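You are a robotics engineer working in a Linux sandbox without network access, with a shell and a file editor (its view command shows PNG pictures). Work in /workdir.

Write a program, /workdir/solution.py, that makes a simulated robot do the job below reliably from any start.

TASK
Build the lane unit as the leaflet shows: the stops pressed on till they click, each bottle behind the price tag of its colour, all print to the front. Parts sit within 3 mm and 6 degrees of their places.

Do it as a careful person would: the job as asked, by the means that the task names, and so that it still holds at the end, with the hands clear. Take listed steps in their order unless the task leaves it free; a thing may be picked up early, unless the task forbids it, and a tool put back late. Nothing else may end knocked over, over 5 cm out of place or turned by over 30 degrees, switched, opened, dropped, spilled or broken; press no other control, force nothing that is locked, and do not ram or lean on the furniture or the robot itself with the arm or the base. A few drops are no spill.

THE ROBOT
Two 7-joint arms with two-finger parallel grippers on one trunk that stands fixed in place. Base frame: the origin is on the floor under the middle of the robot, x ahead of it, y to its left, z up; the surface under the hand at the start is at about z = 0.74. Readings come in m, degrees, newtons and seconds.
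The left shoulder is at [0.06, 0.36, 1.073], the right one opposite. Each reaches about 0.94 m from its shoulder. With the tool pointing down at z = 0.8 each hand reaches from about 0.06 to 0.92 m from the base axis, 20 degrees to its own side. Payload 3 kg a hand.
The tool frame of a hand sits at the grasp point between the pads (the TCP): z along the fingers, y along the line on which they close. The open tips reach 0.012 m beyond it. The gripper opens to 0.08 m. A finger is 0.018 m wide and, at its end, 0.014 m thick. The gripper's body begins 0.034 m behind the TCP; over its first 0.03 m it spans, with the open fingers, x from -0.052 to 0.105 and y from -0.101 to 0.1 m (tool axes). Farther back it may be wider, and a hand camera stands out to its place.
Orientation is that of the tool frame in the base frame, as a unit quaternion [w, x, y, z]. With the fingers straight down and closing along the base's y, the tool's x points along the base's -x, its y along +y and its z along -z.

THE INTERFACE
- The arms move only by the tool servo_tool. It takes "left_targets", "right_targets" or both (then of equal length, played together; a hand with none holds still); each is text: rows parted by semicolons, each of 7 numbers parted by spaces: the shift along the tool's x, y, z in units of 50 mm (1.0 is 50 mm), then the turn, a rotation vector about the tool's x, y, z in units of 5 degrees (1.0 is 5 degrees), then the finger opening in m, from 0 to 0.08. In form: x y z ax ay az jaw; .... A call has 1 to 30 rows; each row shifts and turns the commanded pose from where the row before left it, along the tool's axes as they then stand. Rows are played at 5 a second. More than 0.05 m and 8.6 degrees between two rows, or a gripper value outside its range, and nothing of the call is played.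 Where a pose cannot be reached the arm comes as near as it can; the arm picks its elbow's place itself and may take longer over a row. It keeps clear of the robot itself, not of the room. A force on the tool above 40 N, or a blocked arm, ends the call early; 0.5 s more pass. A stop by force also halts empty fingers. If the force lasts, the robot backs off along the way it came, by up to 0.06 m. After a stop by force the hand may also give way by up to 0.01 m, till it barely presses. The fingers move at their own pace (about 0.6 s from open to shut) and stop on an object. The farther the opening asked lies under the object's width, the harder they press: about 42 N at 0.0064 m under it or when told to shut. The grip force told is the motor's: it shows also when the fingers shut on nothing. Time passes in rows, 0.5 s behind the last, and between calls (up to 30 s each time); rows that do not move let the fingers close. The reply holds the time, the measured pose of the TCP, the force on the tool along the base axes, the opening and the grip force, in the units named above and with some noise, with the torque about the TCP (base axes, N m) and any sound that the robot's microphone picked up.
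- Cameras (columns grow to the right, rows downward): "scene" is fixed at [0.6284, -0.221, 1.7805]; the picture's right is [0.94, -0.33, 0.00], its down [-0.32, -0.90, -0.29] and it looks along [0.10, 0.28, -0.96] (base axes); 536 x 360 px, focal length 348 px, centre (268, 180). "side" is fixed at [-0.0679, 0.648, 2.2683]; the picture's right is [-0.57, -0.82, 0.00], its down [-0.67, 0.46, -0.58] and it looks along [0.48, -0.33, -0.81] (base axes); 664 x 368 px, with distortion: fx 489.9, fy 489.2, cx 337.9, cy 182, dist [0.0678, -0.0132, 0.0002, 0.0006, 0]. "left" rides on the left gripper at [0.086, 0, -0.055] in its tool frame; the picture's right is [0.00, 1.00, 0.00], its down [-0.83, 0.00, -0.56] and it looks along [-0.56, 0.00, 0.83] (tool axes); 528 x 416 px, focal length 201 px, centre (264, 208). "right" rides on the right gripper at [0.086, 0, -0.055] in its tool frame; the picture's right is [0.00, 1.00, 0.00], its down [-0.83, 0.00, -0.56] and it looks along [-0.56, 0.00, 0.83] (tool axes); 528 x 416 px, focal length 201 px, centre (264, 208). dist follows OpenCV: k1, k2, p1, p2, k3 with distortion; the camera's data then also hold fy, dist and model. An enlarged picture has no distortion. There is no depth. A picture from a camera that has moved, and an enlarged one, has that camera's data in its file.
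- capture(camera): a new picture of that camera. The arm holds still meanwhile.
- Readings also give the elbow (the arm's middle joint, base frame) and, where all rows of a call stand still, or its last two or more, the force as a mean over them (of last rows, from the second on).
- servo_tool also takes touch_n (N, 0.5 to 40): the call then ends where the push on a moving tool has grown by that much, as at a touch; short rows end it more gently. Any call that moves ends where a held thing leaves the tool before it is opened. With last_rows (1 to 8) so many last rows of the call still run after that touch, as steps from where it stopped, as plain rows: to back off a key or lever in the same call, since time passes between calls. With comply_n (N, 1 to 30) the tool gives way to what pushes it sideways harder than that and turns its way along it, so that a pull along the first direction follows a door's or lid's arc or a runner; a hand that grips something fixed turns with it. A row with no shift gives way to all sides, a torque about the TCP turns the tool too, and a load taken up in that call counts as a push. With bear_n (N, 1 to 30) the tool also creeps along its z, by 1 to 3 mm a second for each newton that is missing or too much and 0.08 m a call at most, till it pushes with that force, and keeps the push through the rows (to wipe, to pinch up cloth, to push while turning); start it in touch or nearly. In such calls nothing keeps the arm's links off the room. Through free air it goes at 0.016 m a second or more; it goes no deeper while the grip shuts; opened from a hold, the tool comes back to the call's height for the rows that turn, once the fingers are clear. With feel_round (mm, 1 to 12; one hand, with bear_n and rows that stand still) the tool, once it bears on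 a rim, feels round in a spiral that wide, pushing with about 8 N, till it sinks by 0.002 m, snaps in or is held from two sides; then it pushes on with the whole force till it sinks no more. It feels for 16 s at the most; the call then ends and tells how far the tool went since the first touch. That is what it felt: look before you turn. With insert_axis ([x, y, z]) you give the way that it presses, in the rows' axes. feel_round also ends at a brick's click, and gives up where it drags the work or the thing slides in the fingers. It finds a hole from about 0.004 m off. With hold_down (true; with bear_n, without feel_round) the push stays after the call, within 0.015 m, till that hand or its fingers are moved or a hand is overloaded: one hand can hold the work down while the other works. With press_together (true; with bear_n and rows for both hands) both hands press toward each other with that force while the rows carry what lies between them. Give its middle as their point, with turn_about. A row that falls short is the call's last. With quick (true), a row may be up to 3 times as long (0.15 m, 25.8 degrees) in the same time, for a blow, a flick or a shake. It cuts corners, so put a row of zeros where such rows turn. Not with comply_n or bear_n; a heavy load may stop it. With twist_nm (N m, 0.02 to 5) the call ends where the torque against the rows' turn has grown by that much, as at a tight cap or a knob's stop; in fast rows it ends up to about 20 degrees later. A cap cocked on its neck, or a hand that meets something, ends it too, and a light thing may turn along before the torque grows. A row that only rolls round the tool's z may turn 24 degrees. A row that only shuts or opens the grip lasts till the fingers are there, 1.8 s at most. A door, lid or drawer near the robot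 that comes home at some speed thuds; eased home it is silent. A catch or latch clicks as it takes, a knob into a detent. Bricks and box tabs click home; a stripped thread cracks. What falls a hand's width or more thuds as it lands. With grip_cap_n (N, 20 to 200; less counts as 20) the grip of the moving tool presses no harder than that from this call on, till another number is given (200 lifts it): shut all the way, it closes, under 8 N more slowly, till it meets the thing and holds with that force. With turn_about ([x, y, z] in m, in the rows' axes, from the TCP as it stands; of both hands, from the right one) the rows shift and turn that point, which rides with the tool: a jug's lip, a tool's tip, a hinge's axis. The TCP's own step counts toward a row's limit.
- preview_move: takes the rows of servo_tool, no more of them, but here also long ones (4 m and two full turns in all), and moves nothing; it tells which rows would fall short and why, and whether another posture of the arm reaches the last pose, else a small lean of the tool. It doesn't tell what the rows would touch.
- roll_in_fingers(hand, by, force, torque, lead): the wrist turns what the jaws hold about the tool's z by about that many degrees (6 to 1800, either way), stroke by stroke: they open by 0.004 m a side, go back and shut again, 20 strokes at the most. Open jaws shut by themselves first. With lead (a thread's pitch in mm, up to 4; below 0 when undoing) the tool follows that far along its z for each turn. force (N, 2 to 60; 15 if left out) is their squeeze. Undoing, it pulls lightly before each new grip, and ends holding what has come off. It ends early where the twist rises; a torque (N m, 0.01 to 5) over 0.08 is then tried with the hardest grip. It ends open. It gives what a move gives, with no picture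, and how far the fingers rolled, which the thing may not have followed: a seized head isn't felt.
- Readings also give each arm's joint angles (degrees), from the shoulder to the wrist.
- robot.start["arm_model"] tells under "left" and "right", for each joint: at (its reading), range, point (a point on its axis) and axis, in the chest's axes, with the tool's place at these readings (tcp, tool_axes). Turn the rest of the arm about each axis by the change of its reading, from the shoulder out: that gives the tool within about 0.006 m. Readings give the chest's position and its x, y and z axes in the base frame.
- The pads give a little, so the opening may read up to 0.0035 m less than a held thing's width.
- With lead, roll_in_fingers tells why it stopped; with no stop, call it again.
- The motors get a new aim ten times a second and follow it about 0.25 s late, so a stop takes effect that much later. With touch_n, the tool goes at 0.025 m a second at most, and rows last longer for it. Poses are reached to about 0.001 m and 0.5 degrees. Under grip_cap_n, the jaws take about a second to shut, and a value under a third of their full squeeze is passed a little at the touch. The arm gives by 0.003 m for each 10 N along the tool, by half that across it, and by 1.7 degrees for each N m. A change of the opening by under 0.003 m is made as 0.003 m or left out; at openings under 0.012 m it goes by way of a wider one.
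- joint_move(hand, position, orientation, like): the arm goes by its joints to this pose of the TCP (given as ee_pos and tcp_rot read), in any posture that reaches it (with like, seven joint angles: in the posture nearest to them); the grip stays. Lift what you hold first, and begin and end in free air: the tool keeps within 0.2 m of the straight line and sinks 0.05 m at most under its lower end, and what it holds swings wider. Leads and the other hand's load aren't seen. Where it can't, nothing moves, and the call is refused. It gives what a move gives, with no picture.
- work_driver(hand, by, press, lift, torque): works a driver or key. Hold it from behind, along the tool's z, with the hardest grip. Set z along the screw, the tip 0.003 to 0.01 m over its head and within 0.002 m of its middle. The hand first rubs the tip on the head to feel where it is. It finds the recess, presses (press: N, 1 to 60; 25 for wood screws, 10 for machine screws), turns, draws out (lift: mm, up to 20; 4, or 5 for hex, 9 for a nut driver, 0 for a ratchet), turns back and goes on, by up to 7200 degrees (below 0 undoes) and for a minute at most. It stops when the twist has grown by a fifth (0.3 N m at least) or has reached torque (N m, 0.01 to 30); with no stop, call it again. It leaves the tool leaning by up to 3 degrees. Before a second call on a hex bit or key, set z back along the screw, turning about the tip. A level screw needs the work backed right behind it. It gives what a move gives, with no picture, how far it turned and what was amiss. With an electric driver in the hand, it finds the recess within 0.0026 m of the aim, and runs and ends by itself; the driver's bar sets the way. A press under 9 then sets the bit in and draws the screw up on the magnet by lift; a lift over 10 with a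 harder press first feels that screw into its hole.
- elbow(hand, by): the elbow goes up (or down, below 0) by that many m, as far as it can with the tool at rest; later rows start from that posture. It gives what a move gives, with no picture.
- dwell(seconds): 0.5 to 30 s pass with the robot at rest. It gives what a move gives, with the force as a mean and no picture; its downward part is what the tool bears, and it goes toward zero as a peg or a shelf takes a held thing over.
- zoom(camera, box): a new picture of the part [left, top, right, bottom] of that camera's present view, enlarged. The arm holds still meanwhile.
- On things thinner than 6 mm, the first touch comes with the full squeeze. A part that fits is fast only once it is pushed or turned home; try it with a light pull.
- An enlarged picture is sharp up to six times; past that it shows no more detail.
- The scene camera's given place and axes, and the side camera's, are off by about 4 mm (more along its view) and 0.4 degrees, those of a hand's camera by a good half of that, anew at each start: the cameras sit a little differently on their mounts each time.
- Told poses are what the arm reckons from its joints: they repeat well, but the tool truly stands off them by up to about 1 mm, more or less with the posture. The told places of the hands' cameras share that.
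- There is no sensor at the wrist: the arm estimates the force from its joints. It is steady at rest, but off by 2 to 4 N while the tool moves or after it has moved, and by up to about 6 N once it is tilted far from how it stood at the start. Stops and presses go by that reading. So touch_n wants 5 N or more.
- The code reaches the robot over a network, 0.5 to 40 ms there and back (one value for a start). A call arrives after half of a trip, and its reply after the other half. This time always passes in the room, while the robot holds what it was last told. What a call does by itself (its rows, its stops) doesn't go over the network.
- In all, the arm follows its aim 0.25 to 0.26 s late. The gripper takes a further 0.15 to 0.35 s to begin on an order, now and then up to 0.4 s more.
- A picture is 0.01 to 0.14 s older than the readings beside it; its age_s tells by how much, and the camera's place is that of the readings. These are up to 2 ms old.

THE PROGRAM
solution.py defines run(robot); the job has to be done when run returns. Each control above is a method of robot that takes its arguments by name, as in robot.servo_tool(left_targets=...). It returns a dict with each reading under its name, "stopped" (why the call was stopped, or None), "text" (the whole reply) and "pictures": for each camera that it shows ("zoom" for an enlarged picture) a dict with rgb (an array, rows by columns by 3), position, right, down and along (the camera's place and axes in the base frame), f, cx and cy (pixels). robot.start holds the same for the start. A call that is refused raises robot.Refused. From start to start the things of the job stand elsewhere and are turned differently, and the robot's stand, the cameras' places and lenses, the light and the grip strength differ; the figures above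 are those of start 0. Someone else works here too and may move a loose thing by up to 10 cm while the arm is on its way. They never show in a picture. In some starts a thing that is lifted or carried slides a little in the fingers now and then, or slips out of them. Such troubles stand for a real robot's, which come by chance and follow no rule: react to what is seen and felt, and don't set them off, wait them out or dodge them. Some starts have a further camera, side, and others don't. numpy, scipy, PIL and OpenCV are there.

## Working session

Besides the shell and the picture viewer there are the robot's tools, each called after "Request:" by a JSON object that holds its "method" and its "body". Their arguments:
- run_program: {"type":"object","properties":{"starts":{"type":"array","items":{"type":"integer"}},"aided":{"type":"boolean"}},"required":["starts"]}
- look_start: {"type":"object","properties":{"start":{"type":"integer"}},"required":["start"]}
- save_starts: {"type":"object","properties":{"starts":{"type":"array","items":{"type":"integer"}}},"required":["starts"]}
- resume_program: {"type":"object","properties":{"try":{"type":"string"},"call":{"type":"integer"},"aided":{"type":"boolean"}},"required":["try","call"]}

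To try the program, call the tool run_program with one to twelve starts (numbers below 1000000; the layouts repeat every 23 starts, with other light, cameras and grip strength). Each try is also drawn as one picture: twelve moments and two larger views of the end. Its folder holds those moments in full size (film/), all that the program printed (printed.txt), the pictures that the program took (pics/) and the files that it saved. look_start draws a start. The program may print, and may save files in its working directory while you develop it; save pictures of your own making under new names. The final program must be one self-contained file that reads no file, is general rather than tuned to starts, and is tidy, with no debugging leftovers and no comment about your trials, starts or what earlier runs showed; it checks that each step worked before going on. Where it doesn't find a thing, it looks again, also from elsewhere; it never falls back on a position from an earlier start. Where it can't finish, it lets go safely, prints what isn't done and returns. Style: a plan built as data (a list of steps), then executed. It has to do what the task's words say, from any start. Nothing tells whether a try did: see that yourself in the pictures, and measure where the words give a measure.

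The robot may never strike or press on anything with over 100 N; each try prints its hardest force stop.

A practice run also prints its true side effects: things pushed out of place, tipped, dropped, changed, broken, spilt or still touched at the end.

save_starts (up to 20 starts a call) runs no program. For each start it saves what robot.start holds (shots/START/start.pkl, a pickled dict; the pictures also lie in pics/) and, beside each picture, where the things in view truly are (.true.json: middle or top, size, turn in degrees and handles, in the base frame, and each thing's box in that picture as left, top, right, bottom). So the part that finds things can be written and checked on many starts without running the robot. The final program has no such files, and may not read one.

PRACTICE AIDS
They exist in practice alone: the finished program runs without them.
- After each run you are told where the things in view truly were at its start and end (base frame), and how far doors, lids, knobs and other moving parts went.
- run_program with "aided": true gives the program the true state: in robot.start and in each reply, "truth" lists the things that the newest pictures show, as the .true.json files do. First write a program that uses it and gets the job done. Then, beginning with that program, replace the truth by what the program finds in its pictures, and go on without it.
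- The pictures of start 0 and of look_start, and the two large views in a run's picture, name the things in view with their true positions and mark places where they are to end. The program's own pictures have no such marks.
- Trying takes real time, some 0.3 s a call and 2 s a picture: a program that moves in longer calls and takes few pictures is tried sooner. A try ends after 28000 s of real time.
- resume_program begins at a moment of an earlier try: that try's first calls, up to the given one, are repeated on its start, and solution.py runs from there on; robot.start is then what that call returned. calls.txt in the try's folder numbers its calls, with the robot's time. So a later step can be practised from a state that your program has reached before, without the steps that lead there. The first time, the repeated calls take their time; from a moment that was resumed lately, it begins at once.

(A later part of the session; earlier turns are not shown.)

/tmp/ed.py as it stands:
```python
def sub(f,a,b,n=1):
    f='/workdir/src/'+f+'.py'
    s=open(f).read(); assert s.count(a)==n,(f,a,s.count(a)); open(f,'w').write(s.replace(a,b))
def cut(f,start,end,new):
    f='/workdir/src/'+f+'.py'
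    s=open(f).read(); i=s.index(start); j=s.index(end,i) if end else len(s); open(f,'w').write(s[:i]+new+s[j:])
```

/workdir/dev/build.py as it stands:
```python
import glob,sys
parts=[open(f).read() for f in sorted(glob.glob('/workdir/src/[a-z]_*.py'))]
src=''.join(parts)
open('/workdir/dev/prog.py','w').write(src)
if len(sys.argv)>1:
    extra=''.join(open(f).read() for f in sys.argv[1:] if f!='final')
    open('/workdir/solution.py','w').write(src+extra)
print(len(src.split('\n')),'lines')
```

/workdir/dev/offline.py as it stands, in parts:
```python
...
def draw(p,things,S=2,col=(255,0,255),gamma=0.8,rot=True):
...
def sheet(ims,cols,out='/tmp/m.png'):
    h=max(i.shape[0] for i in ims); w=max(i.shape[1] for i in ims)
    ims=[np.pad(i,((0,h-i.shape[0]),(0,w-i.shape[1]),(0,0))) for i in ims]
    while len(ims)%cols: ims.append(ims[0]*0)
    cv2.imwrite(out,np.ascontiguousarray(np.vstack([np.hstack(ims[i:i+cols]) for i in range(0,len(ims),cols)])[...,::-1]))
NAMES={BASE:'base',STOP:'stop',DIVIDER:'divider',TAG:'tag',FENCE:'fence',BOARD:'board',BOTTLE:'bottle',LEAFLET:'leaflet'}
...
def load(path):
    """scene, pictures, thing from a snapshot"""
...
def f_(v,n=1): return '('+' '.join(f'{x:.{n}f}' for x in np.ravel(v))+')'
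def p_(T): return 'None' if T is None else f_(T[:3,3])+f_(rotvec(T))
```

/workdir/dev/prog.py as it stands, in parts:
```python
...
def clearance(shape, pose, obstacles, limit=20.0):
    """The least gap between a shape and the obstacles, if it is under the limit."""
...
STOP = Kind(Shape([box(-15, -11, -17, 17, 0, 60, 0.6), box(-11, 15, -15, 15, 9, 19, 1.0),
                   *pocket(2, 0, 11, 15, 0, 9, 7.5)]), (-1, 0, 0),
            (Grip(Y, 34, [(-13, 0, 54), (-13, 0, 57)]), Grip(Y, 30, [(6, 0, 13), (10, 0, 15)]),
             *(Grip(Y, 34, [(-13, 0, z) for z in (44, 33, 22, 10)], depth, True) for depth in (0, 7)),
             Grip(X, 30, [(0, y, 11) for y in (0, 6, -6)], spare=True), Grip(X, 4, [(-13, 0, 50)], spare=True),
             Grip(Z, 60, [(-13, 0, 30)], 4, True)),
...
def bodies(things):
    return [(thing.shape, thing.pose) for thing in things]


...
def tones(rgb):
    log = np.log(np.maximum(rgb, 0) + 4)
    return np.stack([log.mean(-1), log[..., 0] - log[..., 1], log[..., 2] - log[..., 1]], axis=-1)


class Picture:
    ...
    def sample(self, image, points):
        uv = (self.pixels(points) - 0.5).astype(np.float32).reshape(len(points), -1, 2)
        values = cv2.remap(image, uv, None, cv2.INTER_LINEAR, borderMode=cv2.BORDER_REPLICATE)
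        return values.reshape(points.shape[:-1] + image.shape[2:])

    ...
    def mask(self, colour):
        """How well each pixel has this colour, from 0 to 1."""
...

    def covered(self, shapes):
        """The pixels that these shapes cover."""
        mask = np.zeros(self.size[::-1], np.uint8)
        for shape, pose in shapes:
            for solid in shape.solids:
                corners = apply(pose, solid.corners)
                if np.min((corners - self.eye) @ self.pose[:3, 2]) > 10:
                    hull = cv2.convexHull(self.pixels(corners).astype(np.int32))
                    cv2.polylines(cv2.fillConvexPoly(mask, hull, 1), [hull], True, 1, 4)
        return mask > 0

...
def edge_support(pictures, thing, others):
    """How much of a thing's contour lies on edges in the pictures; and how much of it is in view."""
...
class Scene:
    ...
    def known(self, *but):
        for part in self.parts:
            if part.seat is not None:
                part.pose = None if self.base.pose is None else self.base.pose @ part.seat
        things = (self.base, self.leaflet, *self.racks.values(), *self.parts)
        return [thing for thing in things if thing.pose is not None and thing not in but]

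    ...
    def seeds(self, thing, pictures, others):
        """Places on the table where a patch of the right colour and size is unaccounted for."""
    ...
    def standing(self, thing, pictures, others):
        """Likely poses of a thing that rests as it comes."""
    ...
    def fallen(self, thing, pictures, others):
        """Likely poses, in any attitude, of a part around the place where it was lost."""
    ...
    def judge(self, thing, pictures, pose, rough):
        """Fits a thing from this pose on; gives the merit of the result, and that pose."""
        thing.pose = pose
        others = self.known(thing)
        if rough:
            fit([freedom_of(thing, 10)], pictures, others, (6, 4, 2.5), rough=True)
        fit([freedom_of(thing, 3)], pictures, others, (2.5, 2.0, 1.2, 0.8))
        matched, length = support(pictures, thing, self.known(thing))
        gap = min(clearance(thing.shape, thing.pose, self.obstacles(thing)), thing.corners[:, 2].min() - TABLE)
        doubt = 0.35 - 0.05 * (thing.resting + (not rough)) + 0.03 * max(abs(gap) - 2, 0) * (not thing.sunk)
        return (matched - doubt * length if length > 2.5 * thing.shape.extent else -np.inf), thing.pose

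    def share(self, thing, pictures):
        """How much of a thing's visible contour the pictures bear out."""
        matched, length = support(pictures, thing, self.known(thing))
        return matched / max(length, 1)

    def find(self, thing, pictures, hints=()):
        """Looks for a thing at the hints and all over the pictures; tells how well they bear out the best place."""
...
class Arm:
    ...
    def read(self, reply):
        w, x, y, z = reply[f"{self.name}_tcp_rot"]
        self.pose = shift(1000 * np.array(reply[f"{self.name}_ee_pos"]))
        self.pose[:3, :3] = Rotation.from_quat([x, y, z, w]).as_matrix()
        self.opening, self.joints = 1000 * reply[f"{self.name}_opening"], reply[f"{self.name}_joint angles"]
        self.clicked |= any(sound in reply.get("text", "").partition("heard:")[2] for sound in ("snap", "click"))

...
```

View /tmp/m.png

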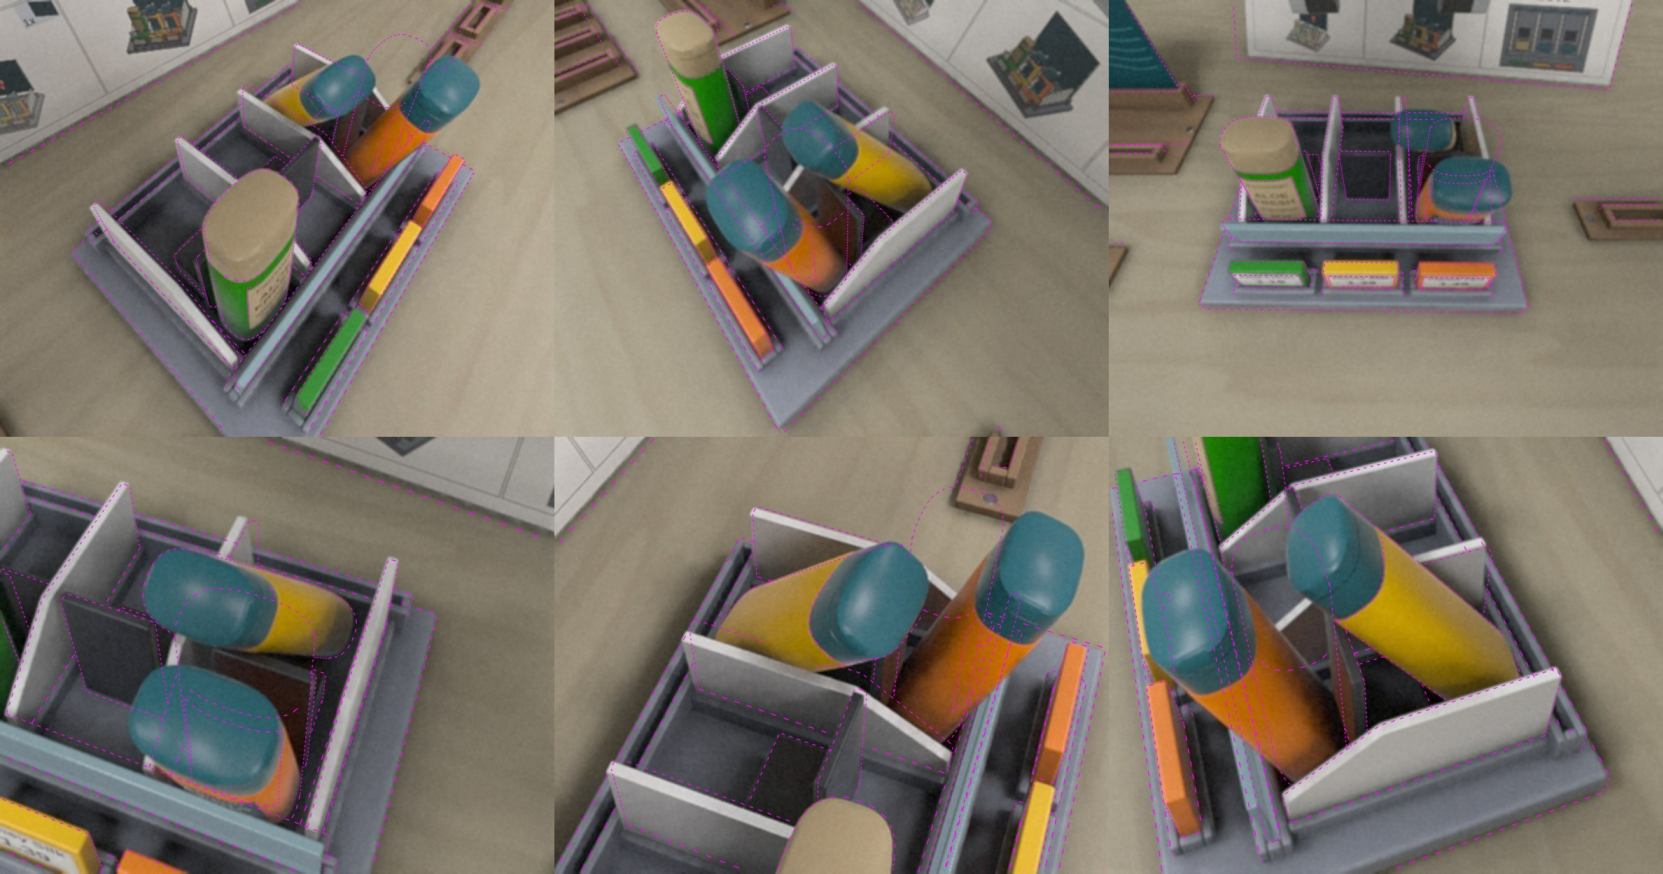

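```bash
cd /workdir; cat dev/offline.py; ls runs/029_start1/s1219*; grep -h "sits bottle" runs/029_*/log.txt | awk '{print $3,$4,$6}' | sort | awk '{k=$1" "$2; a[k]=a[k]" "$3} END{for(k in a)print k":"a[k]}' | cut -c1-400
```

```text
import sys,pickle,time,json; sys.path.insert(0,'/workdir/dev')
from prog import *
import prog
a=np.radians(34.22)
MOUNT=shift(86,0,-55); MOUNT[:3,:3]=np.array([[0,1,0],[-np.cos(a),0,-np.sin(a)],[-np.sin(a),0,np.cos(a)]]).T
def draw(p,things,S=2,col=(255,0,255),gamma=0.8,rot=True):
    im=cv2.resize(np.clip(255*(p.rgb/255)**gamma,0,255).astype(np.uint8),None,fx=S,fy=S,interpolation=cv2.INTER_CUBIC)
    for t in things:
        if t.pose is None: continue
        P,n,T,sp=outline(p,t,t.pose,[o for o in things if o is not t and o.pose is not None])
        if not len(P): continue
        for q,d,l in zip(P,T,sp):
            u=p.pixels(np.array([q-d*l*.25,q+d*l*.25]))*S-.5
            cv2.line(im,tuple((u[0]*16).astype(int)),tuple((u[1]*16).astype(int)),col,1,cv2.LINE_AA,4)
    return im[::-1,::-1] if rot else im
def sheet(ims,cols,out='/tmp/m.png'):
    h=max(i.shape[0] for i in ims); w=max(i.shape[1] for i in ims)
    ims=[np.pad(i,((0,h-i.shape[0]),(0,w-i.shape[1]),(0,0))) for i in ims]
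    while len(ims)%cols: ims.append(ims[0]*0)
    cv2.imwrite(out,np.ascontiguousarray(np.vstack([np.hstack(ims[i:i+cols]) for i in range(0,len(ims),cols)])[...,::-1]))
NAMES={BASE:'base',STOP:'stop',DIVIDER:'divider',TAG:'tag',FENCE:'fence',BOARD:'board',BOTTLE:'bottle',LEAFLET:'leaflet'}
def yaw_of(T): return np.degrees(np.arctan2(-T[0,1],T[1,1]))
def err(t,truth):
    if t.pose is None: return 'NONE'
    c=[x for x in truth if NAMES[t.kind] in x['name']]
    if not c: return f'{t.pose[:3,3].round(0)} yaw {yaw_of(t.pose):.1f}'
    x=min(c,key=lambda x:np.linalg.norm(np.array(x['centre'])*1000-t.middle))
    d=t.middle-np.array(x['centre'])*1000; dy=(yaw_of(t.pose)-x['yaw']-90+180)%360-180
    return f"{d.round(1)} "+(f"dyaw {dy:.1f}" if not x['tilt'] else f"lying up={t.pose[2,2]:.0f}")

import glob as _g
from PIL import Image as _I
def load(path):
    """scene, pictures, thing from a snapshot"""
    d=pickle.load(open(path,'rb')); folder=path.rsplit('/',1)[0]
    S=Scene(); al=[S.base,S.leaflet]+S.parts; S.top=np.array([d['top'].min(0),d['top'].max(0)],float)
    for t,v in zip(al,d['things']): t.pose,t.seat,t.sunk,t.faced,t.was=(*v,None)[:5]
    S.racks={al[k]:Thing(al[k].kind.holder,'table',T) for k,T in d.get('racks',{}).items()}
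    pics=[]
    for p in d['pics']:
        calls=[int(l.split()[0]) for l in open(folder+'/calls.txt') if l.split()[-1] in ('zoom','capture')]
        files=sorted((x for x in _g.glob(folder+'/pics/*.png') if '/000_' not in x),key=lambda x:int(x.rsplit('/',1)[1].split('_')[0]))
        f=files[calls.index(p['n'])-len(calls)]
        j=json.load(open(f[:-4]+'.json')); j['rgb']=np.array(_I.open(f).convert('RGB'))
        q=Picture(j,p['pose'],[(hand_shape(o),T) for o,T in p['hands']],p['tone']); q.tool=p['tool']; pics.append(q)
    return S,pics,None if d['thing'] is None else al[d['thing']]
def f_(v,n=1): return '('+' '.join(f'{x:.{n}f}' for x in np.ravel(v))+')'
def p_(T): return 'None' if T is None else f_(T[:3,3])+f_(rotvec(T))
runs/029_start1/s1219_reg.pkl
runs/029_start1/s1219_sits2.pkl
bottle/yellow True: 0.29 0.31 0.32 0.33 0.33 0.34 0.34 0.34 0.34 0.35 0.35 0.35 0.36 0.36 0.37 0.37 0.40 0.41 0.43 0.43 0.44 0.45 0.52 0.54 0.54 0.54 0.58 0.58 0.59
bottle/orange False: 0.05 0.23
bottle/yellow False: 0.21 0.32
bottle/green True: 0.26 0.32 0.33 0.33 0.34 0.35 0.35 0.36 0.36 0.36 0.38 0.40 0.42 0.42 0.44 0.44 0.49 0.49 0.50 0.54 0.55 0.55 0.56 0.59 0.59 0.59 0.63 0.63 0.73 0.79
bottle/orange True: 0.28 0.29 0.35 0.36 0.41 0.42 0.43 0.43 0.43 0.43 0.44 0.44 0.44 0.45 0.45 0.46 0.47 0.47 0.47 0.48 0.50 0.51 0.51 0.52 0.52 0.57 0.59 0.60 0.62 0.68
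```

```bash
cd /workdir; python3 dev/build.py >/dev/null; cat > /tmp/v.py <<'E'
import sys; sys.path.insert(0,'/workdir/dev')
from offline import *
ims=[]
for path in sys.argv[1:]:
    S,pics,t=load(path)
    ims+=[draw(p,S.known(),1) for p in pics]
sheet(ims,min(len(ims),3 if len(ims)%3==0 else 2 if len(ims)<=4 else 4))
E
python3 /tmp/v.py runs/029_start1/s1219_sits2.pkl; grep -n "sits bottle" runs/029_start1/log.txt | cut -c1-200
```

```text
957:[1168] sits bottle/green True sup 0.54 e 0.44 len 9.3 ->  (-21.6 55.1 14.4)(-0.0 0.0 -0.3) 
1006:[1219] sits bottle/orange True sup 0.28 e 0.20 len 9.0 ->  (-20.3 -55.2 14.3)(-0.0 0.0 -0.6) 
1272:[1663] sits bottle/yellow True sup 0.52 e 0.44 len 5.5 ->  (-21.4 0.1 14.3)(-0.0 0.0 1.4) 
1495:[1949] sits bottle/orange False sup 0.05 e 0.07 len 8.5 -> LOST None 
1496:[1949] sits bottle/yellow True sup 0.31 e 0.29 len 9.7 ->  (-21.4 0.2 16.8)(-0.0 0.0 -0.1) 
1497:[1949] sits bottle/green True sup 0.38 e 0.46 len 8.9 ->  (-20.3 55.7 15.8)(0.0 0.0 0.6) 
1555:[2015] sits bottle/orange True sup 0.44 e 0.42 len 4.1 ->  (-21.0 -54.7 14.6)(-0.0 0.0 -0.1) 
1563:[2023] sits bottle/orange False sup 0.23 e 0.30 len 8.5 -> sup 0.35 e 0.45 len 8.7 (-21.0 -56.4 13.5)(-0.0 0.0 -5.0) 
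1564:[2023] sits bottle/yellow True sup 0.34 e 0.33 len 9.1 ->  (-19.8 0.4 15.9)(-0.0 0.0 -0.2) 
1565:[2023] sits bottle/green True sup 0.26 e 0.39 len 8.4 ->  (-18.8 55.6 14.7)(0.0 0.0 0.4) 
1618:[2068] sits bottle/orange True sup 0.42 e 0.47 len 3.7 ->  (-21.2 -54.6 15.0)(0.0 0.0 -1.1) 
1625:[2076] sits bottle/orange True sup 0.29 e 0.34 len 8.8 ->  (-21.2 -55.3 16.5)(-0.0 0.0 -2.4) 
1626:[2076] sits bottle/yellow False sup 0.32 e 0.32 len 9.5 -> sup 0.45 e 0.47 len 10.7 (-22.1 0.6 17.6)(-0.0 0.0 -0.4) 
1627:[2076] sits bottle/green True sup 0.42 e 0.50 len 8.9 ->  (-20.8 55.9 16.4)(0.0 0.0 0.6) 
```

View /tmp/m.png

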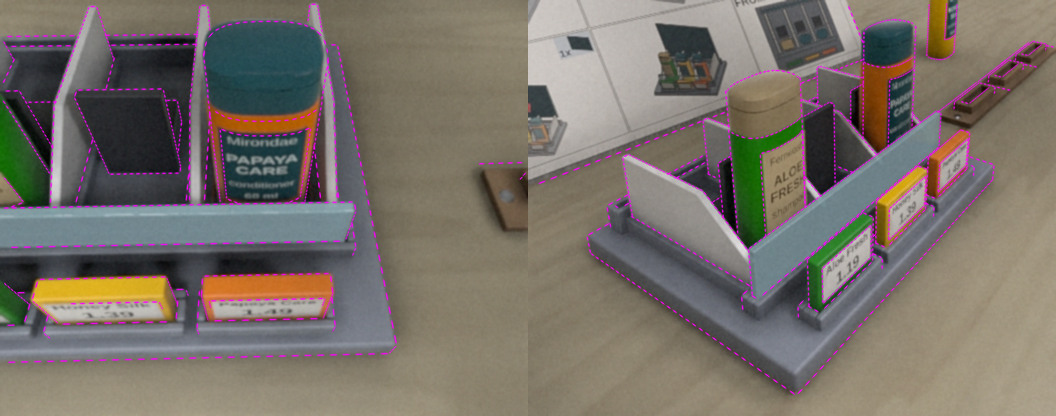

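```bash
cd /workdir; grep -v "^\[[0-9]*\]     " runs/029_start5/log.txt | awk -F'[][]' '$2>=20 && $2<=500' | grep -v "felt\|register\|SWING\|joint_move" | cut -c1-200 | head -90
```

```text
[28] DROPPED stop/black (781.8 -33.0 849.3)(-0.0 -0.3 0.6)
[28] TROUBLE dropped on purpose
[28] ===== left stop 323s
[41] find stop/black sup 0.56 e 0.49 len 19.3 (800.0 -107.9 757.0)(89.9 5.8 5.8)   8s 
[52] find stop/black sup 0.36 e 0.24 len 17.9 (800.5 -106.5 757.0)(89.9 4.6 4.6)   15s 
[52] ROUTE stop/black NONE 2s
[52] TROUBLE no grasp suits the part
[52] ===== middle stop 369s
[63] find stop/black sup 0.62 e 0.65 len 20.3 (800.8 -107.3 754.1)(89.1 7.5 1.4)  ODD 5s 
[74] find stop/black sup 0.66 e 0.63 len 19.4 (801.3 -107.1 754.6)(89.8 7.8 0.8)  ODD 15s 
[74] ROUTE stop/black NONE 3s
[74] TROUBLE no grasp suits the part
[74] ===== left stop 417s
[85] find stop/black sup 0.64 e 0.73 len 20.1 (801.2 -107.8 754.1)(89.2 7.6 0.9)  ODD 7s 
[96] find stop/black sup 0.51 e 0.43 len 18.6 (800.7 -107.9 754.2)(88.7 7.8 -0.7)  ODD 10s 
[96] ROUTE stop/black right 37 (10 0 15) w30 lean30 r518 q(-65 20 98) -> lean45 r608 q(49 67 51) via 2s
[101] check stop/black sup 0.95 e 0.93 len 6.9 moved (-0.0 0.8 -1.3)(-0.1 -0.0 -0.0) 
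[110] DROPPED stop/black (625.3 -8.2 783.2)(-7.1 -31.2 -49.4)
[110] TROUBLE dropped on purpose
[111] ===== middle stop 484s
[124] find stop/black LOST None UNFACED  8s 
[132] find stop/black LOST None UNFACED  10s 
[138] find stop/black sup 0.51 e 0.38 len 9.8 (925.4 -9.1 802.8)(22.4 118.2 -1.1)  ODD 9s 
[147] find stop/black sup 0.42 e 0.33 len 8.0 (927.1 -19.5 805.0)(-5.7 119.1 55.7)  ODD 4s 
[153] find stop/black LOST None UNFACED  16s 
[159] find stop/black sup 0.45 e 0.37 len 12.2 (922.2 -7.1 803.6)(118.2 -42.8 89.5)  ODD 11s 
[168] find stop/black sup 0.46 e 0.45 len 4.1 (936.3 -15.4 797.1)(48.6 149.2 -42.4)  ODD 7s 
[168] ROUTE stop/black NONE 1s
[168] TROUBLE no grasp suits the part
[168] ===== right stop 621s
[179] find stop/black sup 0.44 e 0.39 len 4.7 (933.8 -12.7 800.1)(44.2 138.1 -39.8)  ODD 6s 
[188] find stop/black sup 0.43 e 0.38 len 4.4 (934.8 -13.4 797.7)(48.3 141.9 -41.7)  ODD 4s 
[194] find stop/black sup 0.32 e 0.33 len 2.8 (752.8 -600.1 740.0)(-0.0 -0.0 0.5)   8s 
[203] find stop/black LOST None UNFACED  1s 
[209] find stop/black LOST None UNFACED  8s 
[215] find stop/black sup 0.43 e 0.37 len 2.6 (936.9 -14.1 795.9)(51.0 135.2 -38.1)  ODD 9s 
[224] find stop/black sup 0.45 e 0.42 len 7.3 (928.5 -6.8 804.7)(161.9 -27.5 69.8)  ODD 2s 
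[224] ROUTE stop/black NONE 2s
[224] TROUBLE no grasp suits the part
[224] ===== left stop 719s
[235] find stop/black sup 0.41 e 0.34 len 6.5 (925.4 -8.0 802.8)(141.2 -23.6 104.0)  ODD 3s 
[241] find stop/black sup 0.40 e 0.41 len 3.8 (934.8 -14.8 804.2)(-38.8 145.0 56.9)  ODD 2s 
[247] find stop/black sup 0.44 e 0.37 len 4.7 (929.7 -2.0 800.4)(141.5 -22.8 96.0)  ODD 9s 
[250] find stop/black LOST None UNFACED  1s 
[256] find stop/black sup 0.53 e 0.40 len 8.3 (926.7 -11.5 802.1)(-154.2 18.8 -75.0)  ODD 16s 
[265] find stop/black sup 0.49 e 0.46 len 8.7 (925.2 -21.3 804.2)(-128.5 -0.2 -62.6)  ODD 3s 
[265] ROUTE stop/black right 46 (10 0 15) w30 lean45 r629 q(-26 91 -30) -> lean30 r515 q(44 46 -124) via 2s
[270] check stop/black sup 0.71 e 0.81 len 6.5 moved (0.0 1.4 0.7)(-0.7 0.0 -0.0) 
[281] DROPPED stop/black (619.5 -159.7 781.9)(-10.6 -12.6 -79.8)
[281] TROUBLE dropped on purpose
[282] ===== middle stop 817s
[291] find stop/black sup 0.54 e 0.59 len 19.5 (575.7 -128.2 755.0)(-4.7 -89.9 -4.7)   8s 
[291] ROUTE stop/black right 43 (10 0 15) w30 lean20 r431 q(-54 14 85) -> lean55 r538 q(67 63 39) via 2s
[307] ROUTE stop/black left 5 (-13 0 54) w34 lean5 r624 q(-4 52 -44) -> lean5 r664 q(2 59 26) final 0s
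[312] check stop/black sup 0.78 e 0.90 len 5.1 moved (11.0 -1.6 -0.0)(-0.0 -0.0 -1.7) 
[312] ROUTE stop/black left 6 (-13 0 54) w34 lean5 r632 q(-4 53 -45) -> lean5 r664 q(2 59 26) final 0s
[323] TROUBLE the part slipped out of the fingers
[324] ===== right stop 878s
[338] find stop/black LOST None UNFACED  15s 
[344] find stop/black sup 0.47 e 0.40 len 17.0 (702.3 -29.1 783.2)(-93.0 -81.2 -88.8)  ODD 10s 
[359] find stop/black sup 0.42 e 0.32 len 3.4 (654.1 73.8 740.0)(0.0 0.0 20.5)   3s 
[365] find stop/black sup 0.80 e 0.73 len 21.9 (714.1 -15.8 761.9)(0.6 -6.6 -26.3)  ODD 23s 
[378] find stop/black sup 0.59 e 0.49 len 15.5 (714.5 -15.9 760.8)(0.9 -6.3 -27.2)  ODD 3s 
[378] ROUTE stop/black right 2 (-13 0 54) w34 lean16 r608 q(-18 45 71) -> lean10 r669 q(-6 55 31) final 0s
[394] in_hand stop/black sup 0.67 e 0.62 len 4.9 slid (0.7 0.0 -1.7)(-0.7 -2.3 -0.4) on base (9.3 -56.1 35.1)(0.8 -2.3 0.7) 
[402] ===== left stop 1018s
[402] ROUTE stop/black NONE 1s
[402] TROUBLE no grasp suits the part
[402] ===== middle stop 1019s
[415] find stop/black sup 0.41 e 0.38 len 9.8 (922.9 -23.3 802.0)(-128.4 -9.6 -64.8)  ODD 6s 
[424] find stop/black sup 0.41 e 0.43 len 8.7 (923.8 -20.9 801.0)(-125.0 6.6 -62.8)  ODD 6s 
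[430] find stop/black sup 0.38 e 0.32 len 9.8 (922.9 -13.9 800.7)(-134.2 18.2 -106.3)  ODD 10s 
[436] find stop/black sup 0.42 e 0.39 len 4.4 (926.5 -33.8 804.0)(54.0 125.4 109.5)  ODD 1s 
[442] find stop/black sup 0.57 e 0.52 len 10.7 (764.0 0.8 755.0)(4.9 89.9 -4.9)   9s 
[455] find stop/black LOST None UNFACED  7s 
[461] find stop/black sup 0.53 e 0.38 len 7.5 (923.9 -15.2 803.8)(-138.8 12.3 -84.4)  ODD 15s 
[470] find stop/black sup 0.43 e 0.42 len 7.8 (925.3 -23.8 803.6)(-127.4 -1.2 -63.4)  ODD 2s 
[470] ROUTE stop/black NONE 1s
[470] TROUBLE no grasp suits the part
[470] ===== left stop 1141s
[479] find stop/black sup 0.56 e 0.56 len 19.4 (801.4 -107.3 753.3)(88.9 7.3 1.4)  ODD 5s 
[490] find stop/black sup 0.75 e 0.72 len 19.4 (801.4 -107.8 754.8)(89.8 7.8 1.1)  ODD 6s 
[490] ROUTE stop/black NONE 1s
[490] TROUBLE no grasp suits the part
[490] TROUBLE GIVEN UP stop/black None
[490] ===== middle stop 1171s
[490] ROUTE stop/black NONE 1s
[490] TROUBLE no grasp suits the part
[490] TROUBLE GIVEN UP stop/black None
[490] ===== left divider 1173s
```

```bash
cd /workdir; for s in 3 5 13 16; do echo == $s; grep -n -i "above 40\|over 40\|too high\|force on the tool" runs/029_start$s/log.txt | cut -c1-260 | head -4; done
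```

```text
== 3
896:[1054]     l t=1593.0 6 {'bear_n': 6} (823.2 605.0 759.2) F (3.2 -0.9 3.0) op 9.9 j (-16 63 -2) stops so far: 1, the hardest at 40 N | stopped in row 5 (left hand): the force on the tool passed its limit at 40 N (the readings are from after the stop)
== 5
475:[637]     l t=1026.5 6 {'bear_n': 6} (669.8 49.6 775.9) F (1.1 0.7 -1.3) op 9.9 j (40 49 -14) stops so far: 1, the hardest at 40 N | stopped in row 6 (left hand): the force on the tool passed its limit at 40 N (the readings are from after the stop)
== 13
184:[203]     r t=319.9 4 {'touch_n': 6} (761.0 -5.3 815.4) F (-1.2 -2.2 -2.3) op 33.5 j (37 59 -14) stops so far: 1, the hardest at 40 N | stopped in row 4 (right hand): the force on the tool passed its limit at 40 N (the readings are from after the stop)
== 16
883:[962]     l t=1375.4 8 {'touch_n': 6} (852.8 367.8 785.8) F (0.6 0.0 2.9) op 9.9 j (2 58 -3) stops so far: 1, the hardest at 40 N | stopped in row 8 (left hand): the force on the tool passed its limit at 40 N (the readings are from after the stop)
```

```bash
cd /workdir; python3 /tmp/v.py runs/029_start5/s124_find.pkl runs/029_start5/s490_find.pkl
```

```text
(no output)
```

View /tmp/m.png

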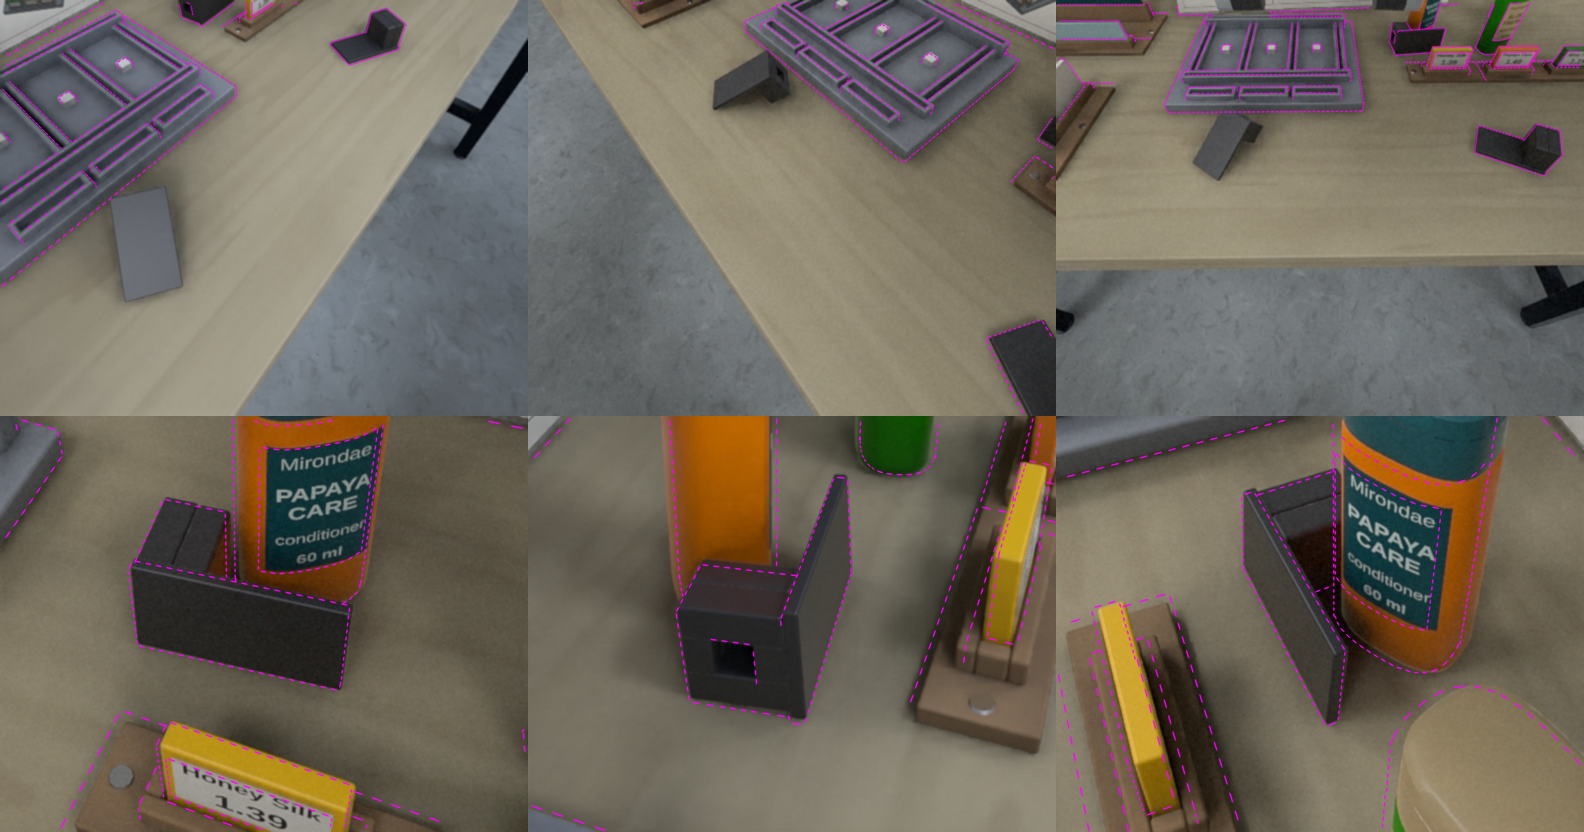

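```bash
cd /workdir; cat > /tmp/t.py <<'E'
import sys; sys.path.insert(0,'/workdir/dev')
from offline import *
S,pics,t=load('runs/029_start5/s124_find.pkl')
ims=[]
for p in pics:
    m=(p.mask('black')*255).astype(np.uint8); ims.append(np.dstack([m]*3)[::-1,::-1])
t.pose=None
others=S.known(t)
print(S.seeds(t,pics,others))
g=S.standing(t,pics,others)+S.fallen(t,pics,others)
for pose in g:
    m,q=S.judge(t,pics,pose,True); print(p_(pose),'->',p_(q),round(m),round(S.share(t,pics),2), edge_support(pics,t,S.known(t)).round())
for p in pics:
    for pt in ([600,95,752],[640,80,770]):
        print((tones(p.sample(p.rgb,np.array([pt],float)))-p.table_tone).round(2),end=' ')
    print()
sheet(ims,3)
E
OMP_NUM_THREADS=1 python3 /tmp/t.py
```

```text
[array([633.77750534,  62.28292252, 770.        ]), array([625.79153453,  58.41322493, 770.        ])]
(647.3 54.1 755.0)(-76.6 -64.3 -76.6) -> (647.0 54.2 755.0)(-77.1 -63.9 -77.1) -107 0.15 [122. 813.]
(647.2 69.1 740.0)(0.0 0.0 180.0) -> (647.1 69.4 740.0)(-0.0 0.0 179.8) -79 0.19 [175. 753.]
(665.1 66.0 755.0)(-23.5 -87.8 -23.5) -> (663.5 65.2 755.0)(-25.3 -87.4 -25.3) -61 0.21 [235. 774.]
(649.8 70.3 740.0)(0.0 0.0 70.0) -> (649.6 70.5 740.0)(0.0 -0.0 70.8) -101 0.14 [125. 743.]
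(666.5 71.8 755.0)(0.0 -90.0 0.0) -> (664.8 71.7 755.0)(0.2 -90.0 0.2) -99 0.16 [140. 750.]
(647.2 65.0 740.0)(0.0 0.0 20.0) -> (648.2 66.7 740.0)(-0.0 0.0 27.1) -109 0.13 [112. 721.]
(809.4 57.8 770.8)(-17.9 54.3 109.7) -> (814.6 61.5 766.3)(-11.1 64.3 114.0) -34 0.21 [ 38. 190.]Traceback (most recent call last):
  File "/tmp/t.py", line 12, in <module>
    m,q=S.judge(t,pics,pose,True); print(p_(pose),'->',p_(q),round(m),round(S.share(t,pics),2), edge_support(pics,t,S.known(t)).round())
                                                             ~~~~~^^^
OverflowError: cannot convert float infinity to integer
```

View /tmp/m.png

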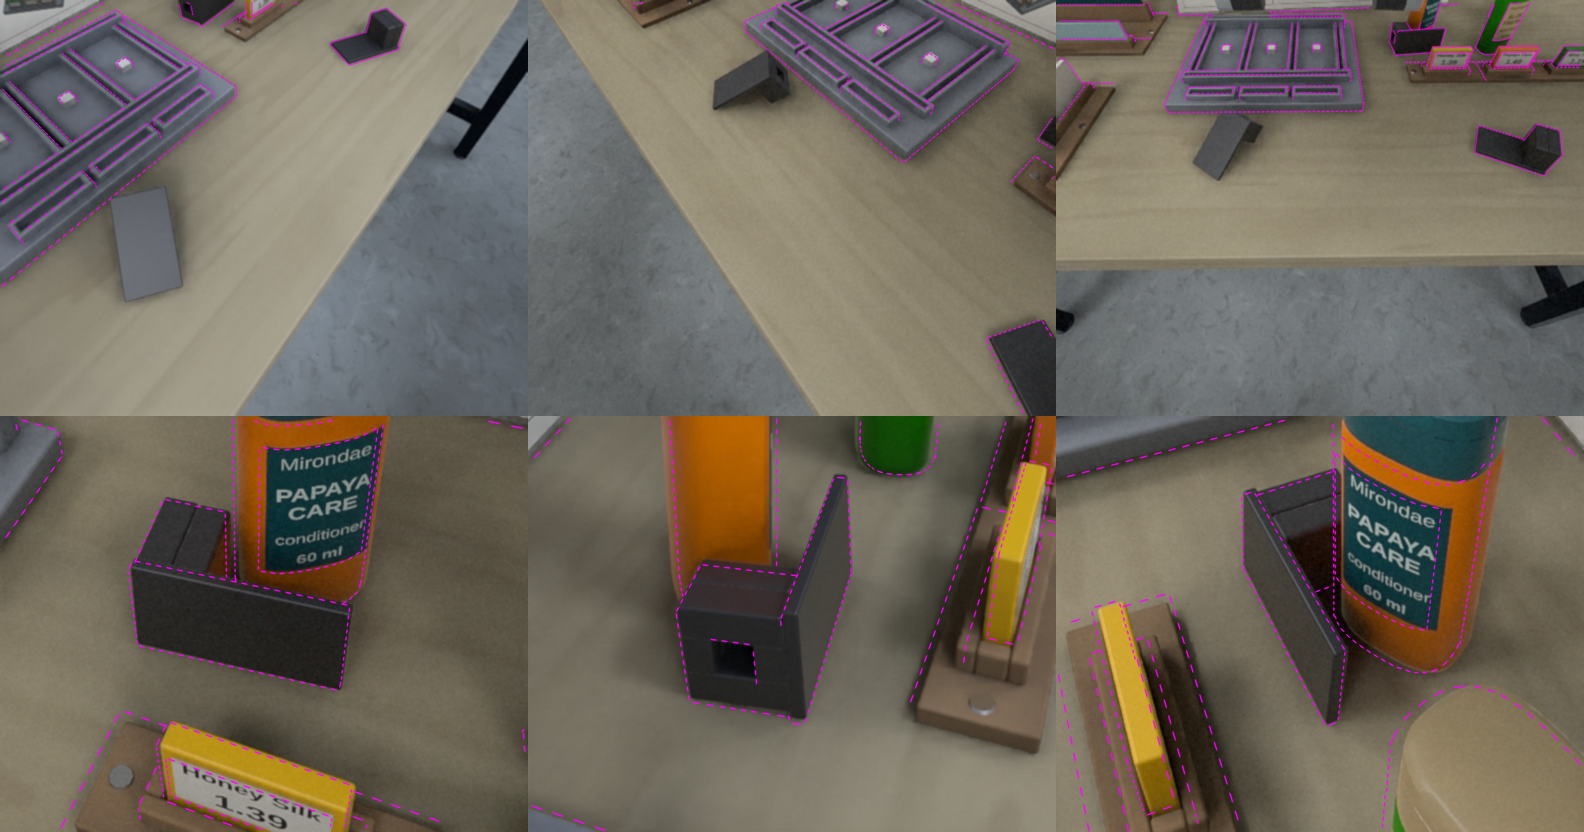

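```bash
cd /workdir; sed -i 's/round(m),/np.round(m),/' /tmp/t.py; OMP_NUM_THREADS=1 python3 /tmp/t.py | tail -9
```

```text
(809.4 57.8 770.8)(-17.9 54.3 109.7) -> (814.6 61.5 766.3)(-11.1 64.3 114.0) -34.0 0.21 [ 38. 190.]
(815.8 88.7 810.9)(96.5 147.3 -10.7) -> (830.3 84.7 812.3)(-92.9 -131.5 14.1) -inf 0.31 [ 35. 103.]
(826.8 67.9 758.3)(-6.5 -55.4 -136.9) -> (818.0 67.9 761.3)(-13.1 -60.7 -133.7) -24.0 0.31 [ 60. 179.]
(835.2 74.7 768.0)(-17.6 -68.0 43.4) -> (852.6 66.9 751.3)(-14.0 -55.4 33.4) -48.0 0.26 [ 82. 244.]
(832.2 82.2 807.9)(-106.6 -130.3 13.6) -> (829.3 76.5 814.5)(-101.1 -124.5 5.3) -7.0 0.32 [ 41. 124.]
(846.3 83.7 757.0)(55.2 -24.0 -67.0) -> (838.1 76.3 764.1)(54.3 -27.6 -71.8) -21.0 0.29 [ 65. 204.]
[[ 0.19 -0.   -0.01]] [[-0.16 -0.08  0.23]] 
[[ 0.31 -0.01  0.  ]] [[-0.57 -0.07  0.25]] 
[[ 0.29 -0.    0.02]] [[-0.42 -0.09  0.28]] 
```

View /tmp/m.png

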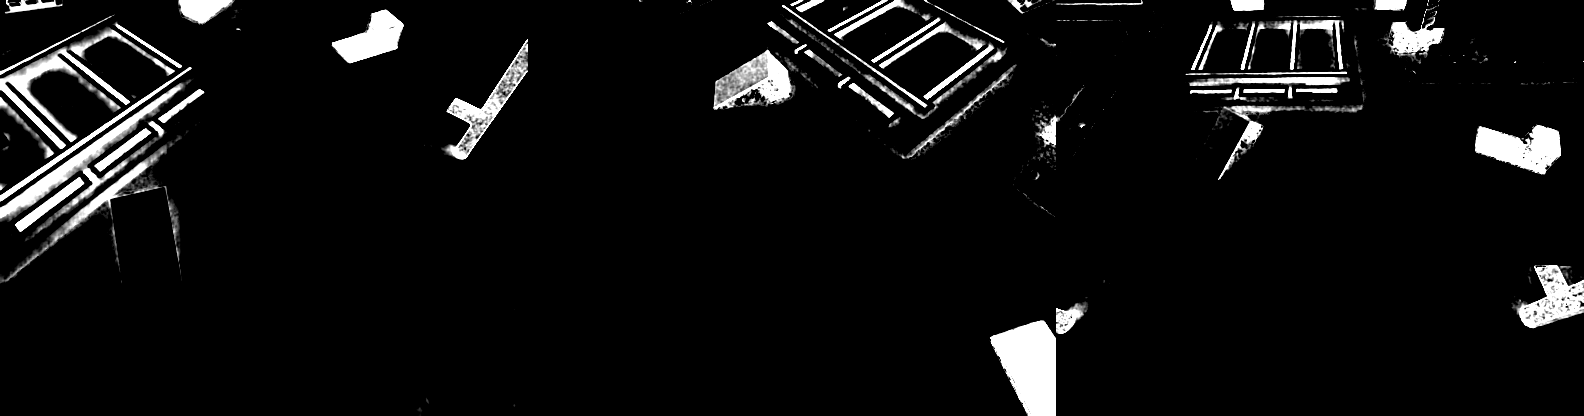

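```bash
cd /workdir; cp -r src /tmp/src_bak_c2; cat > /tmp/e1.py <<'E'
exec(open('/tmp/ed.py').read())
sub('c_vision','''    def covered(self, shapes):
''','''    def allow_gloss(self, others):
        """A black face that mirrors the light looks like slate, so that colour counts too where nothing else is."""
        bare = ~self.covered(self.hands + bodies(others))
        self.masks["black"] = np.maximum(self.mask("black"), bare * self.mask("slate"))

    def covered(self, shapes):
''')
sub('d_scene','''        others = self.known(thing)
        guesses = self.standing(thing, pictures, others)
        if thing.was is not None and thing.kind.grips:
            guesses += [thing.was, *self.fallen(thing, pictures, others)]
''','''        others, guesses = self.known(thing), []
        if thing.was is not None and thing.kind.grips:
            for picture in pictures if thing.kind is STOP else ():
                picture.allow_gloss(others)
            guesses = [thing.was, *self.fallen(thing, pictures, others)]
        guesses += self.standing(thing, pictures, others)
''')
sub('d_scene','''        doubt = 0.35 - 0.05 * (thing.resting + (not rough)) + 0.03 * max(abs(gap) - 2, 0) * (not thing.sunk)
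''','''        doubt = 0.35 - 0.05 * (thing.resting + (not rough)) + 0.03 * max(abs(gap) - 2, 0) * (not thing.sunk)
        if self.leaflet in others and not thing.resting:
            doubt += 0.2 * (clearance(thing.shape, thing.pose, bodies([self.leaflet])) < 5)
''')
E
python3 /tmp/e1.py; python3 dev/build.py; cat > /tmp/t2.py <<'E'
import sys; sys.path.insert(0,'/workdir/dev')
from offline import *
for path in sys.argv[1:]:
    S,pics,t=load(path); t0=time.time()
    sh=S.find(t,pics); print(path.split('/',1)[1],NAMES[t.kind],round(sh,2),p_(t.pose),'' if t.pose is None else f_(t.middle,0),f'{time.time()-t0:.0f}s',flush=True)
E
(OMP_NUM_THREADS=1 python3 /tmp/t2.py runs/029_start5/s{124,132,138,147,153,159,168,179}_find.pkl &  OMP_NUM_THREADS=1 python3 /tmp/t2.py runs/029_start5/s{041,052,063,194,209,256,291,338,344}_find.pkl; wait)
```

```text
2062 lines
029_start5/s041_find.pkl stop 0.56 (800.0 -107.9 757.0)(89.9 5.8 5.8) (804 -138 757) 4s
029_start5/s124_find.pkl stop 0.65 (661.0 64.5 761.0)(-138.5 41.3 76.4) (640 79 745) 4s
029_start5/s052_find.pkl stop 0.8 (800.5 -106.5 757.0)(89.9 4.6 4.6) (804 -136 757) 4s
029_start5/s132_find.pkl stop 0.63 (659.3 62.5 764.1)(-139.0 43.2 74.3) (639 77 747) 7s
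029_start5/s063_find.pkl stop 0.62 (800.8 -107.3 754.0)(89.1 7.5 1.4) (804 -137 754) 4s
029_start5/s194_find.pkl stop 0.48 (659.3 59.3 755.0)(-28.6 -86.7 -28.6) (635 77 755) 4s
029_start5/s138_find.pkl stop 0.66 (659.4 62.0 762.3)(-138.5 42.3 74.9) (639 76 746) 7s
029_start5/s147_find.pkl stop 0.31 (933.5 -5.7 800.0)(-42.5 174.9 0.0) (934 -6 770) 1s
029_start5/s209_find.pkl stop 0.67 (658.7 62.6 762.1)(-139.1 43.1 74.6) (638 77 746) 7s
029_start5/s153_find.pkl stop 0.67 (660.4 62.6 762.2)(-139.8 44.1 76.1) (639 76 746) 7s
029_start5/s256_find.pkl stop 0.58 (659.0 63.0 762.9)(-138.5 42.1 75.1) (638 77 747) 7s
029_start5/s159_find.pkl stop 0.42 (659.5 57.5 755.0)(-29.5 -86.4 -29.5) (636 76 755) 6s
029_start5/s168_find.pkl stop 0.0 None  1s
029_start5/s291_find.pkl stop 0.4 (619.9 94.9 755.0)(107.3 -33.8 107.3) (644 78 755) 3s
029_start5/s179_find.pkl stop 0.0 None  1s
029_start5/s338_find.pkl stop 0.35 (660.7 59.8 755.0)(-28.1 -86.8 -28.1) (636 77 755) 4s
029_start5/s344_find.pkl stop 0.73 (659.3 62.4 763.0)(-139.4 43.7 74.7) (639 77 746) 7s
```

```bash
cd /workdir; grep -v "^\[[0-9]*\]     " runs/029_start3/log.txt | awk -F'[][]' '$2>=295 && $2<=600' | grep -v "felt\|register\|SWING\|joint_move" | cut -c1-180 | head -50; ls runs/029_start3/s5[6-8]*find*; python3 /tmp/v.py runs/029_start3/s589_find.pkl
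```

```text
[301] DROPPED divider/white (779.0 70.3 837.2)(-0.4 0.2 0.1)
[301] TROUBLE dropped on purpose
[301] ===== right divider 766s
[314] find divider/white sup 0.51 e 0.53 len 11.5 (687.6 114.3 740.0)(-0.0 0.0 -90.1)   7s 
[323] find divider/white sup 0.58 e 0.51 len 7.7 (687.7 69.0 751.0)(12.8 -9.9 -88.8)  ODD 3s 
[323] ROUTE divider/white left 6 (12 0 43) w4 lean23 r547 q(-28 23 -92) -> lean20 r669 q(13 44 35) final 0s
[334] TROUBLE the fingers do not get hold of the part
[335] ===== middle right divider 809s
[335] ROUTE divider/white left 9 (12 0 43) w4 lean23 r547 q(-28 23 88) -> lean20 r646 q(12 39 -148) final 0s
[338] check divider/white LOST moved None 
[351] find divider/white sup 0.51 e 0.62 len 3.6 (719.7 -130.8 794.7)(-105.6 121.9 -48.2)  ODD 7s 
[362] find divider/white sup 0.44 e 0.50 len 3.4 (735.3 -225.9 781.3)(-112.7 114.4 -30.8)  ODD 2s 
[368] find divider/white sup 0.58 e 0.49 len 3.7 (1014.1 -122.9 740.0)(0.0 0.0 171.1)   7s 
[371] find divider/white sup 0.68 e 0.54 len 3.8 (1028.2 -125.0 740.0)(0.0 -0.0 171.4)   5s 
[371] ROUTE divider/white NONE 1s
[371] TROUBLE no grasp suits the part
[371] ===== left divider 871s
[377] find divider/white sup 0.66 e 0.55 len 6.3 (1041.4 -129.7 742.9)(-66.3 4.9 -7.4)  ODD 2s 
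[380] find divider/white sup 0.60 e 0.52 len 3.2 (1031.2 -124.7 740.0)(0.0 0.0 171.5)   1s 
[380] ROUTE divider/white left 0 (0 0 38) w4 lean0 r525 q(0 43 6) -> lean0 r656 q(-0 61 14) final 0s
[385] check divider/white sup 1.00 e 0.99 len 4.1 moved (-0.5 0.1 0.0)(-0.0 -0.0 0.1) 
[398] in_hand divider/white sup 0.76 e 0.90 len 5.1 slid (-1.3 -0.1 0.8)(0.1 -0.2 0.0) on base (14.0 84.2 39.1)(0.0 -0.3 -0.0) 
[414] in_hand divider/white sup 0.98 e 0.97 len 3.1 slid (0.1 0.0 -0.1)(0.0 0.0 -0.0) on base (13.8 84.0 14.2)(-0.2 -0.1 -0.1) 
[418] sits divider/white True sup 0.93 e 0.96 len 7.1 ->  (13.5 84.1 14.2)(0.0 0.1 0.0) 
[418] ===== right divider 939s
[418] ROUTE divider/white left 5 (12 0 43) w4 lean20 r482 q(-11 14 -17) -> lean20 r669 q(13 44 35) final 0s
[423] check divider/white sup 0.99 e 0.99 len 4.2 moved (1.6 -0.1 0.0)(-0.0 -0.0 -0.1) 
[432] DROPPED divider/white (779.7 14.5 802.5)(0.1 0.1 0.2)
[432] TROUBLE dropped on purpose
[433] ===== right divider 958s
[449] find divider/white sup 0.82 e 0.76 len 13.6 (769.8 6.7 763.7)(110.4 -3.2 -11.2)  ODD 4s 
[464] find divider/white sup 0.88 e 0.82 len 14.9 (769.5 7.2 764.4)(110.5 -3.4 -10.8)  ODD 6s 
[464] ROUTE divider/white left 33 (-37 13 5) w0 lean0 r679 q(0 65 28) -> lean0 r641 q(0 58 32) DRAG (-56 -21) 2s
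[487] find divider/white sup 0.93 e 0.88 len 11.5 (751.2 -7.8 741.8)(87.3 -0.1 -2.6)  ODD 12s 
[500] find divider/white sup 0.90 e 0.83 len 12.5 (751.2 -7.8 740.9)(86.2 -0.9 -1.8)  ODD 10s 
[500] ROUTE divider/white right 16 (-20 14 31) w0 lean0 r665 q(-0 60 11) -> lean0 r561 q(-0 44 15) DRAG (-120 0) 1s
[527] find divider/white sup 0.89 e 0.83 len 13.1 (633.2 -6.6 742.0)(90.0 -1.4 -1.4)   13s 
[527] ROUTE divider/white left 95 (36 12 24) w48 lean0 r646 q(0 56 31) -> lean61 r552 q(-73 64 -31) PASS (-33 0 26) w4 6s
[546] in_hand divider/white sup 0.89 e 0.81 len 6.9 slid (-0.3 -0.2 -2.3)(0.2 0.5 -0.9) on base (-122.8 -37.0 154.0)(29.0 4.4 -1.1) 
[556] ROUTE divider/white right 13 (-33 0 26) w4 - -> lean5 r684 q(-3 61 31) final 0s
[564] in_hand divider/white sup 0.81 e 0.91 len 2.3 slid (1.0 -0.0 2.1)(-0.1 -0.2 -0.2) on base (13.1 -85.6 37.3)(-0.0 -0.1 0.0) 
[571] sits divider/white True sup 0.74 e 0.60 len 7.4 ->  (12.5 -83.5 14.3)(-0.3 -0.1 0.4) 
[571] ===== middle right divider 1188s
[571] ROUTE divider/white NONE 0s
[571] TROUBLE no grasp suits the part
[571] ===== middle right divider 1188s
[577] find divider/white sup 0.68 e 0.54 len 5.7 (1019.8 -125.3 741.1)(-45.8 3.4 -8.1)  ODD 3s 
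[580] find divider/white sup 0.65 e 0.53 len 3.5 (1028.9 -124.6 740.0)(0.0 -0.0 171.5)   1s 
[580] ROUTE divider/white NONE 1s
[580] TROUBLE no grasp suits the part
runs/029_start3/s577_find.pkl
runs/029_start3/s580_find.pkl
runs/029_start3/s586_find.pkl
runs/029_start3/s589_find.pkl
```

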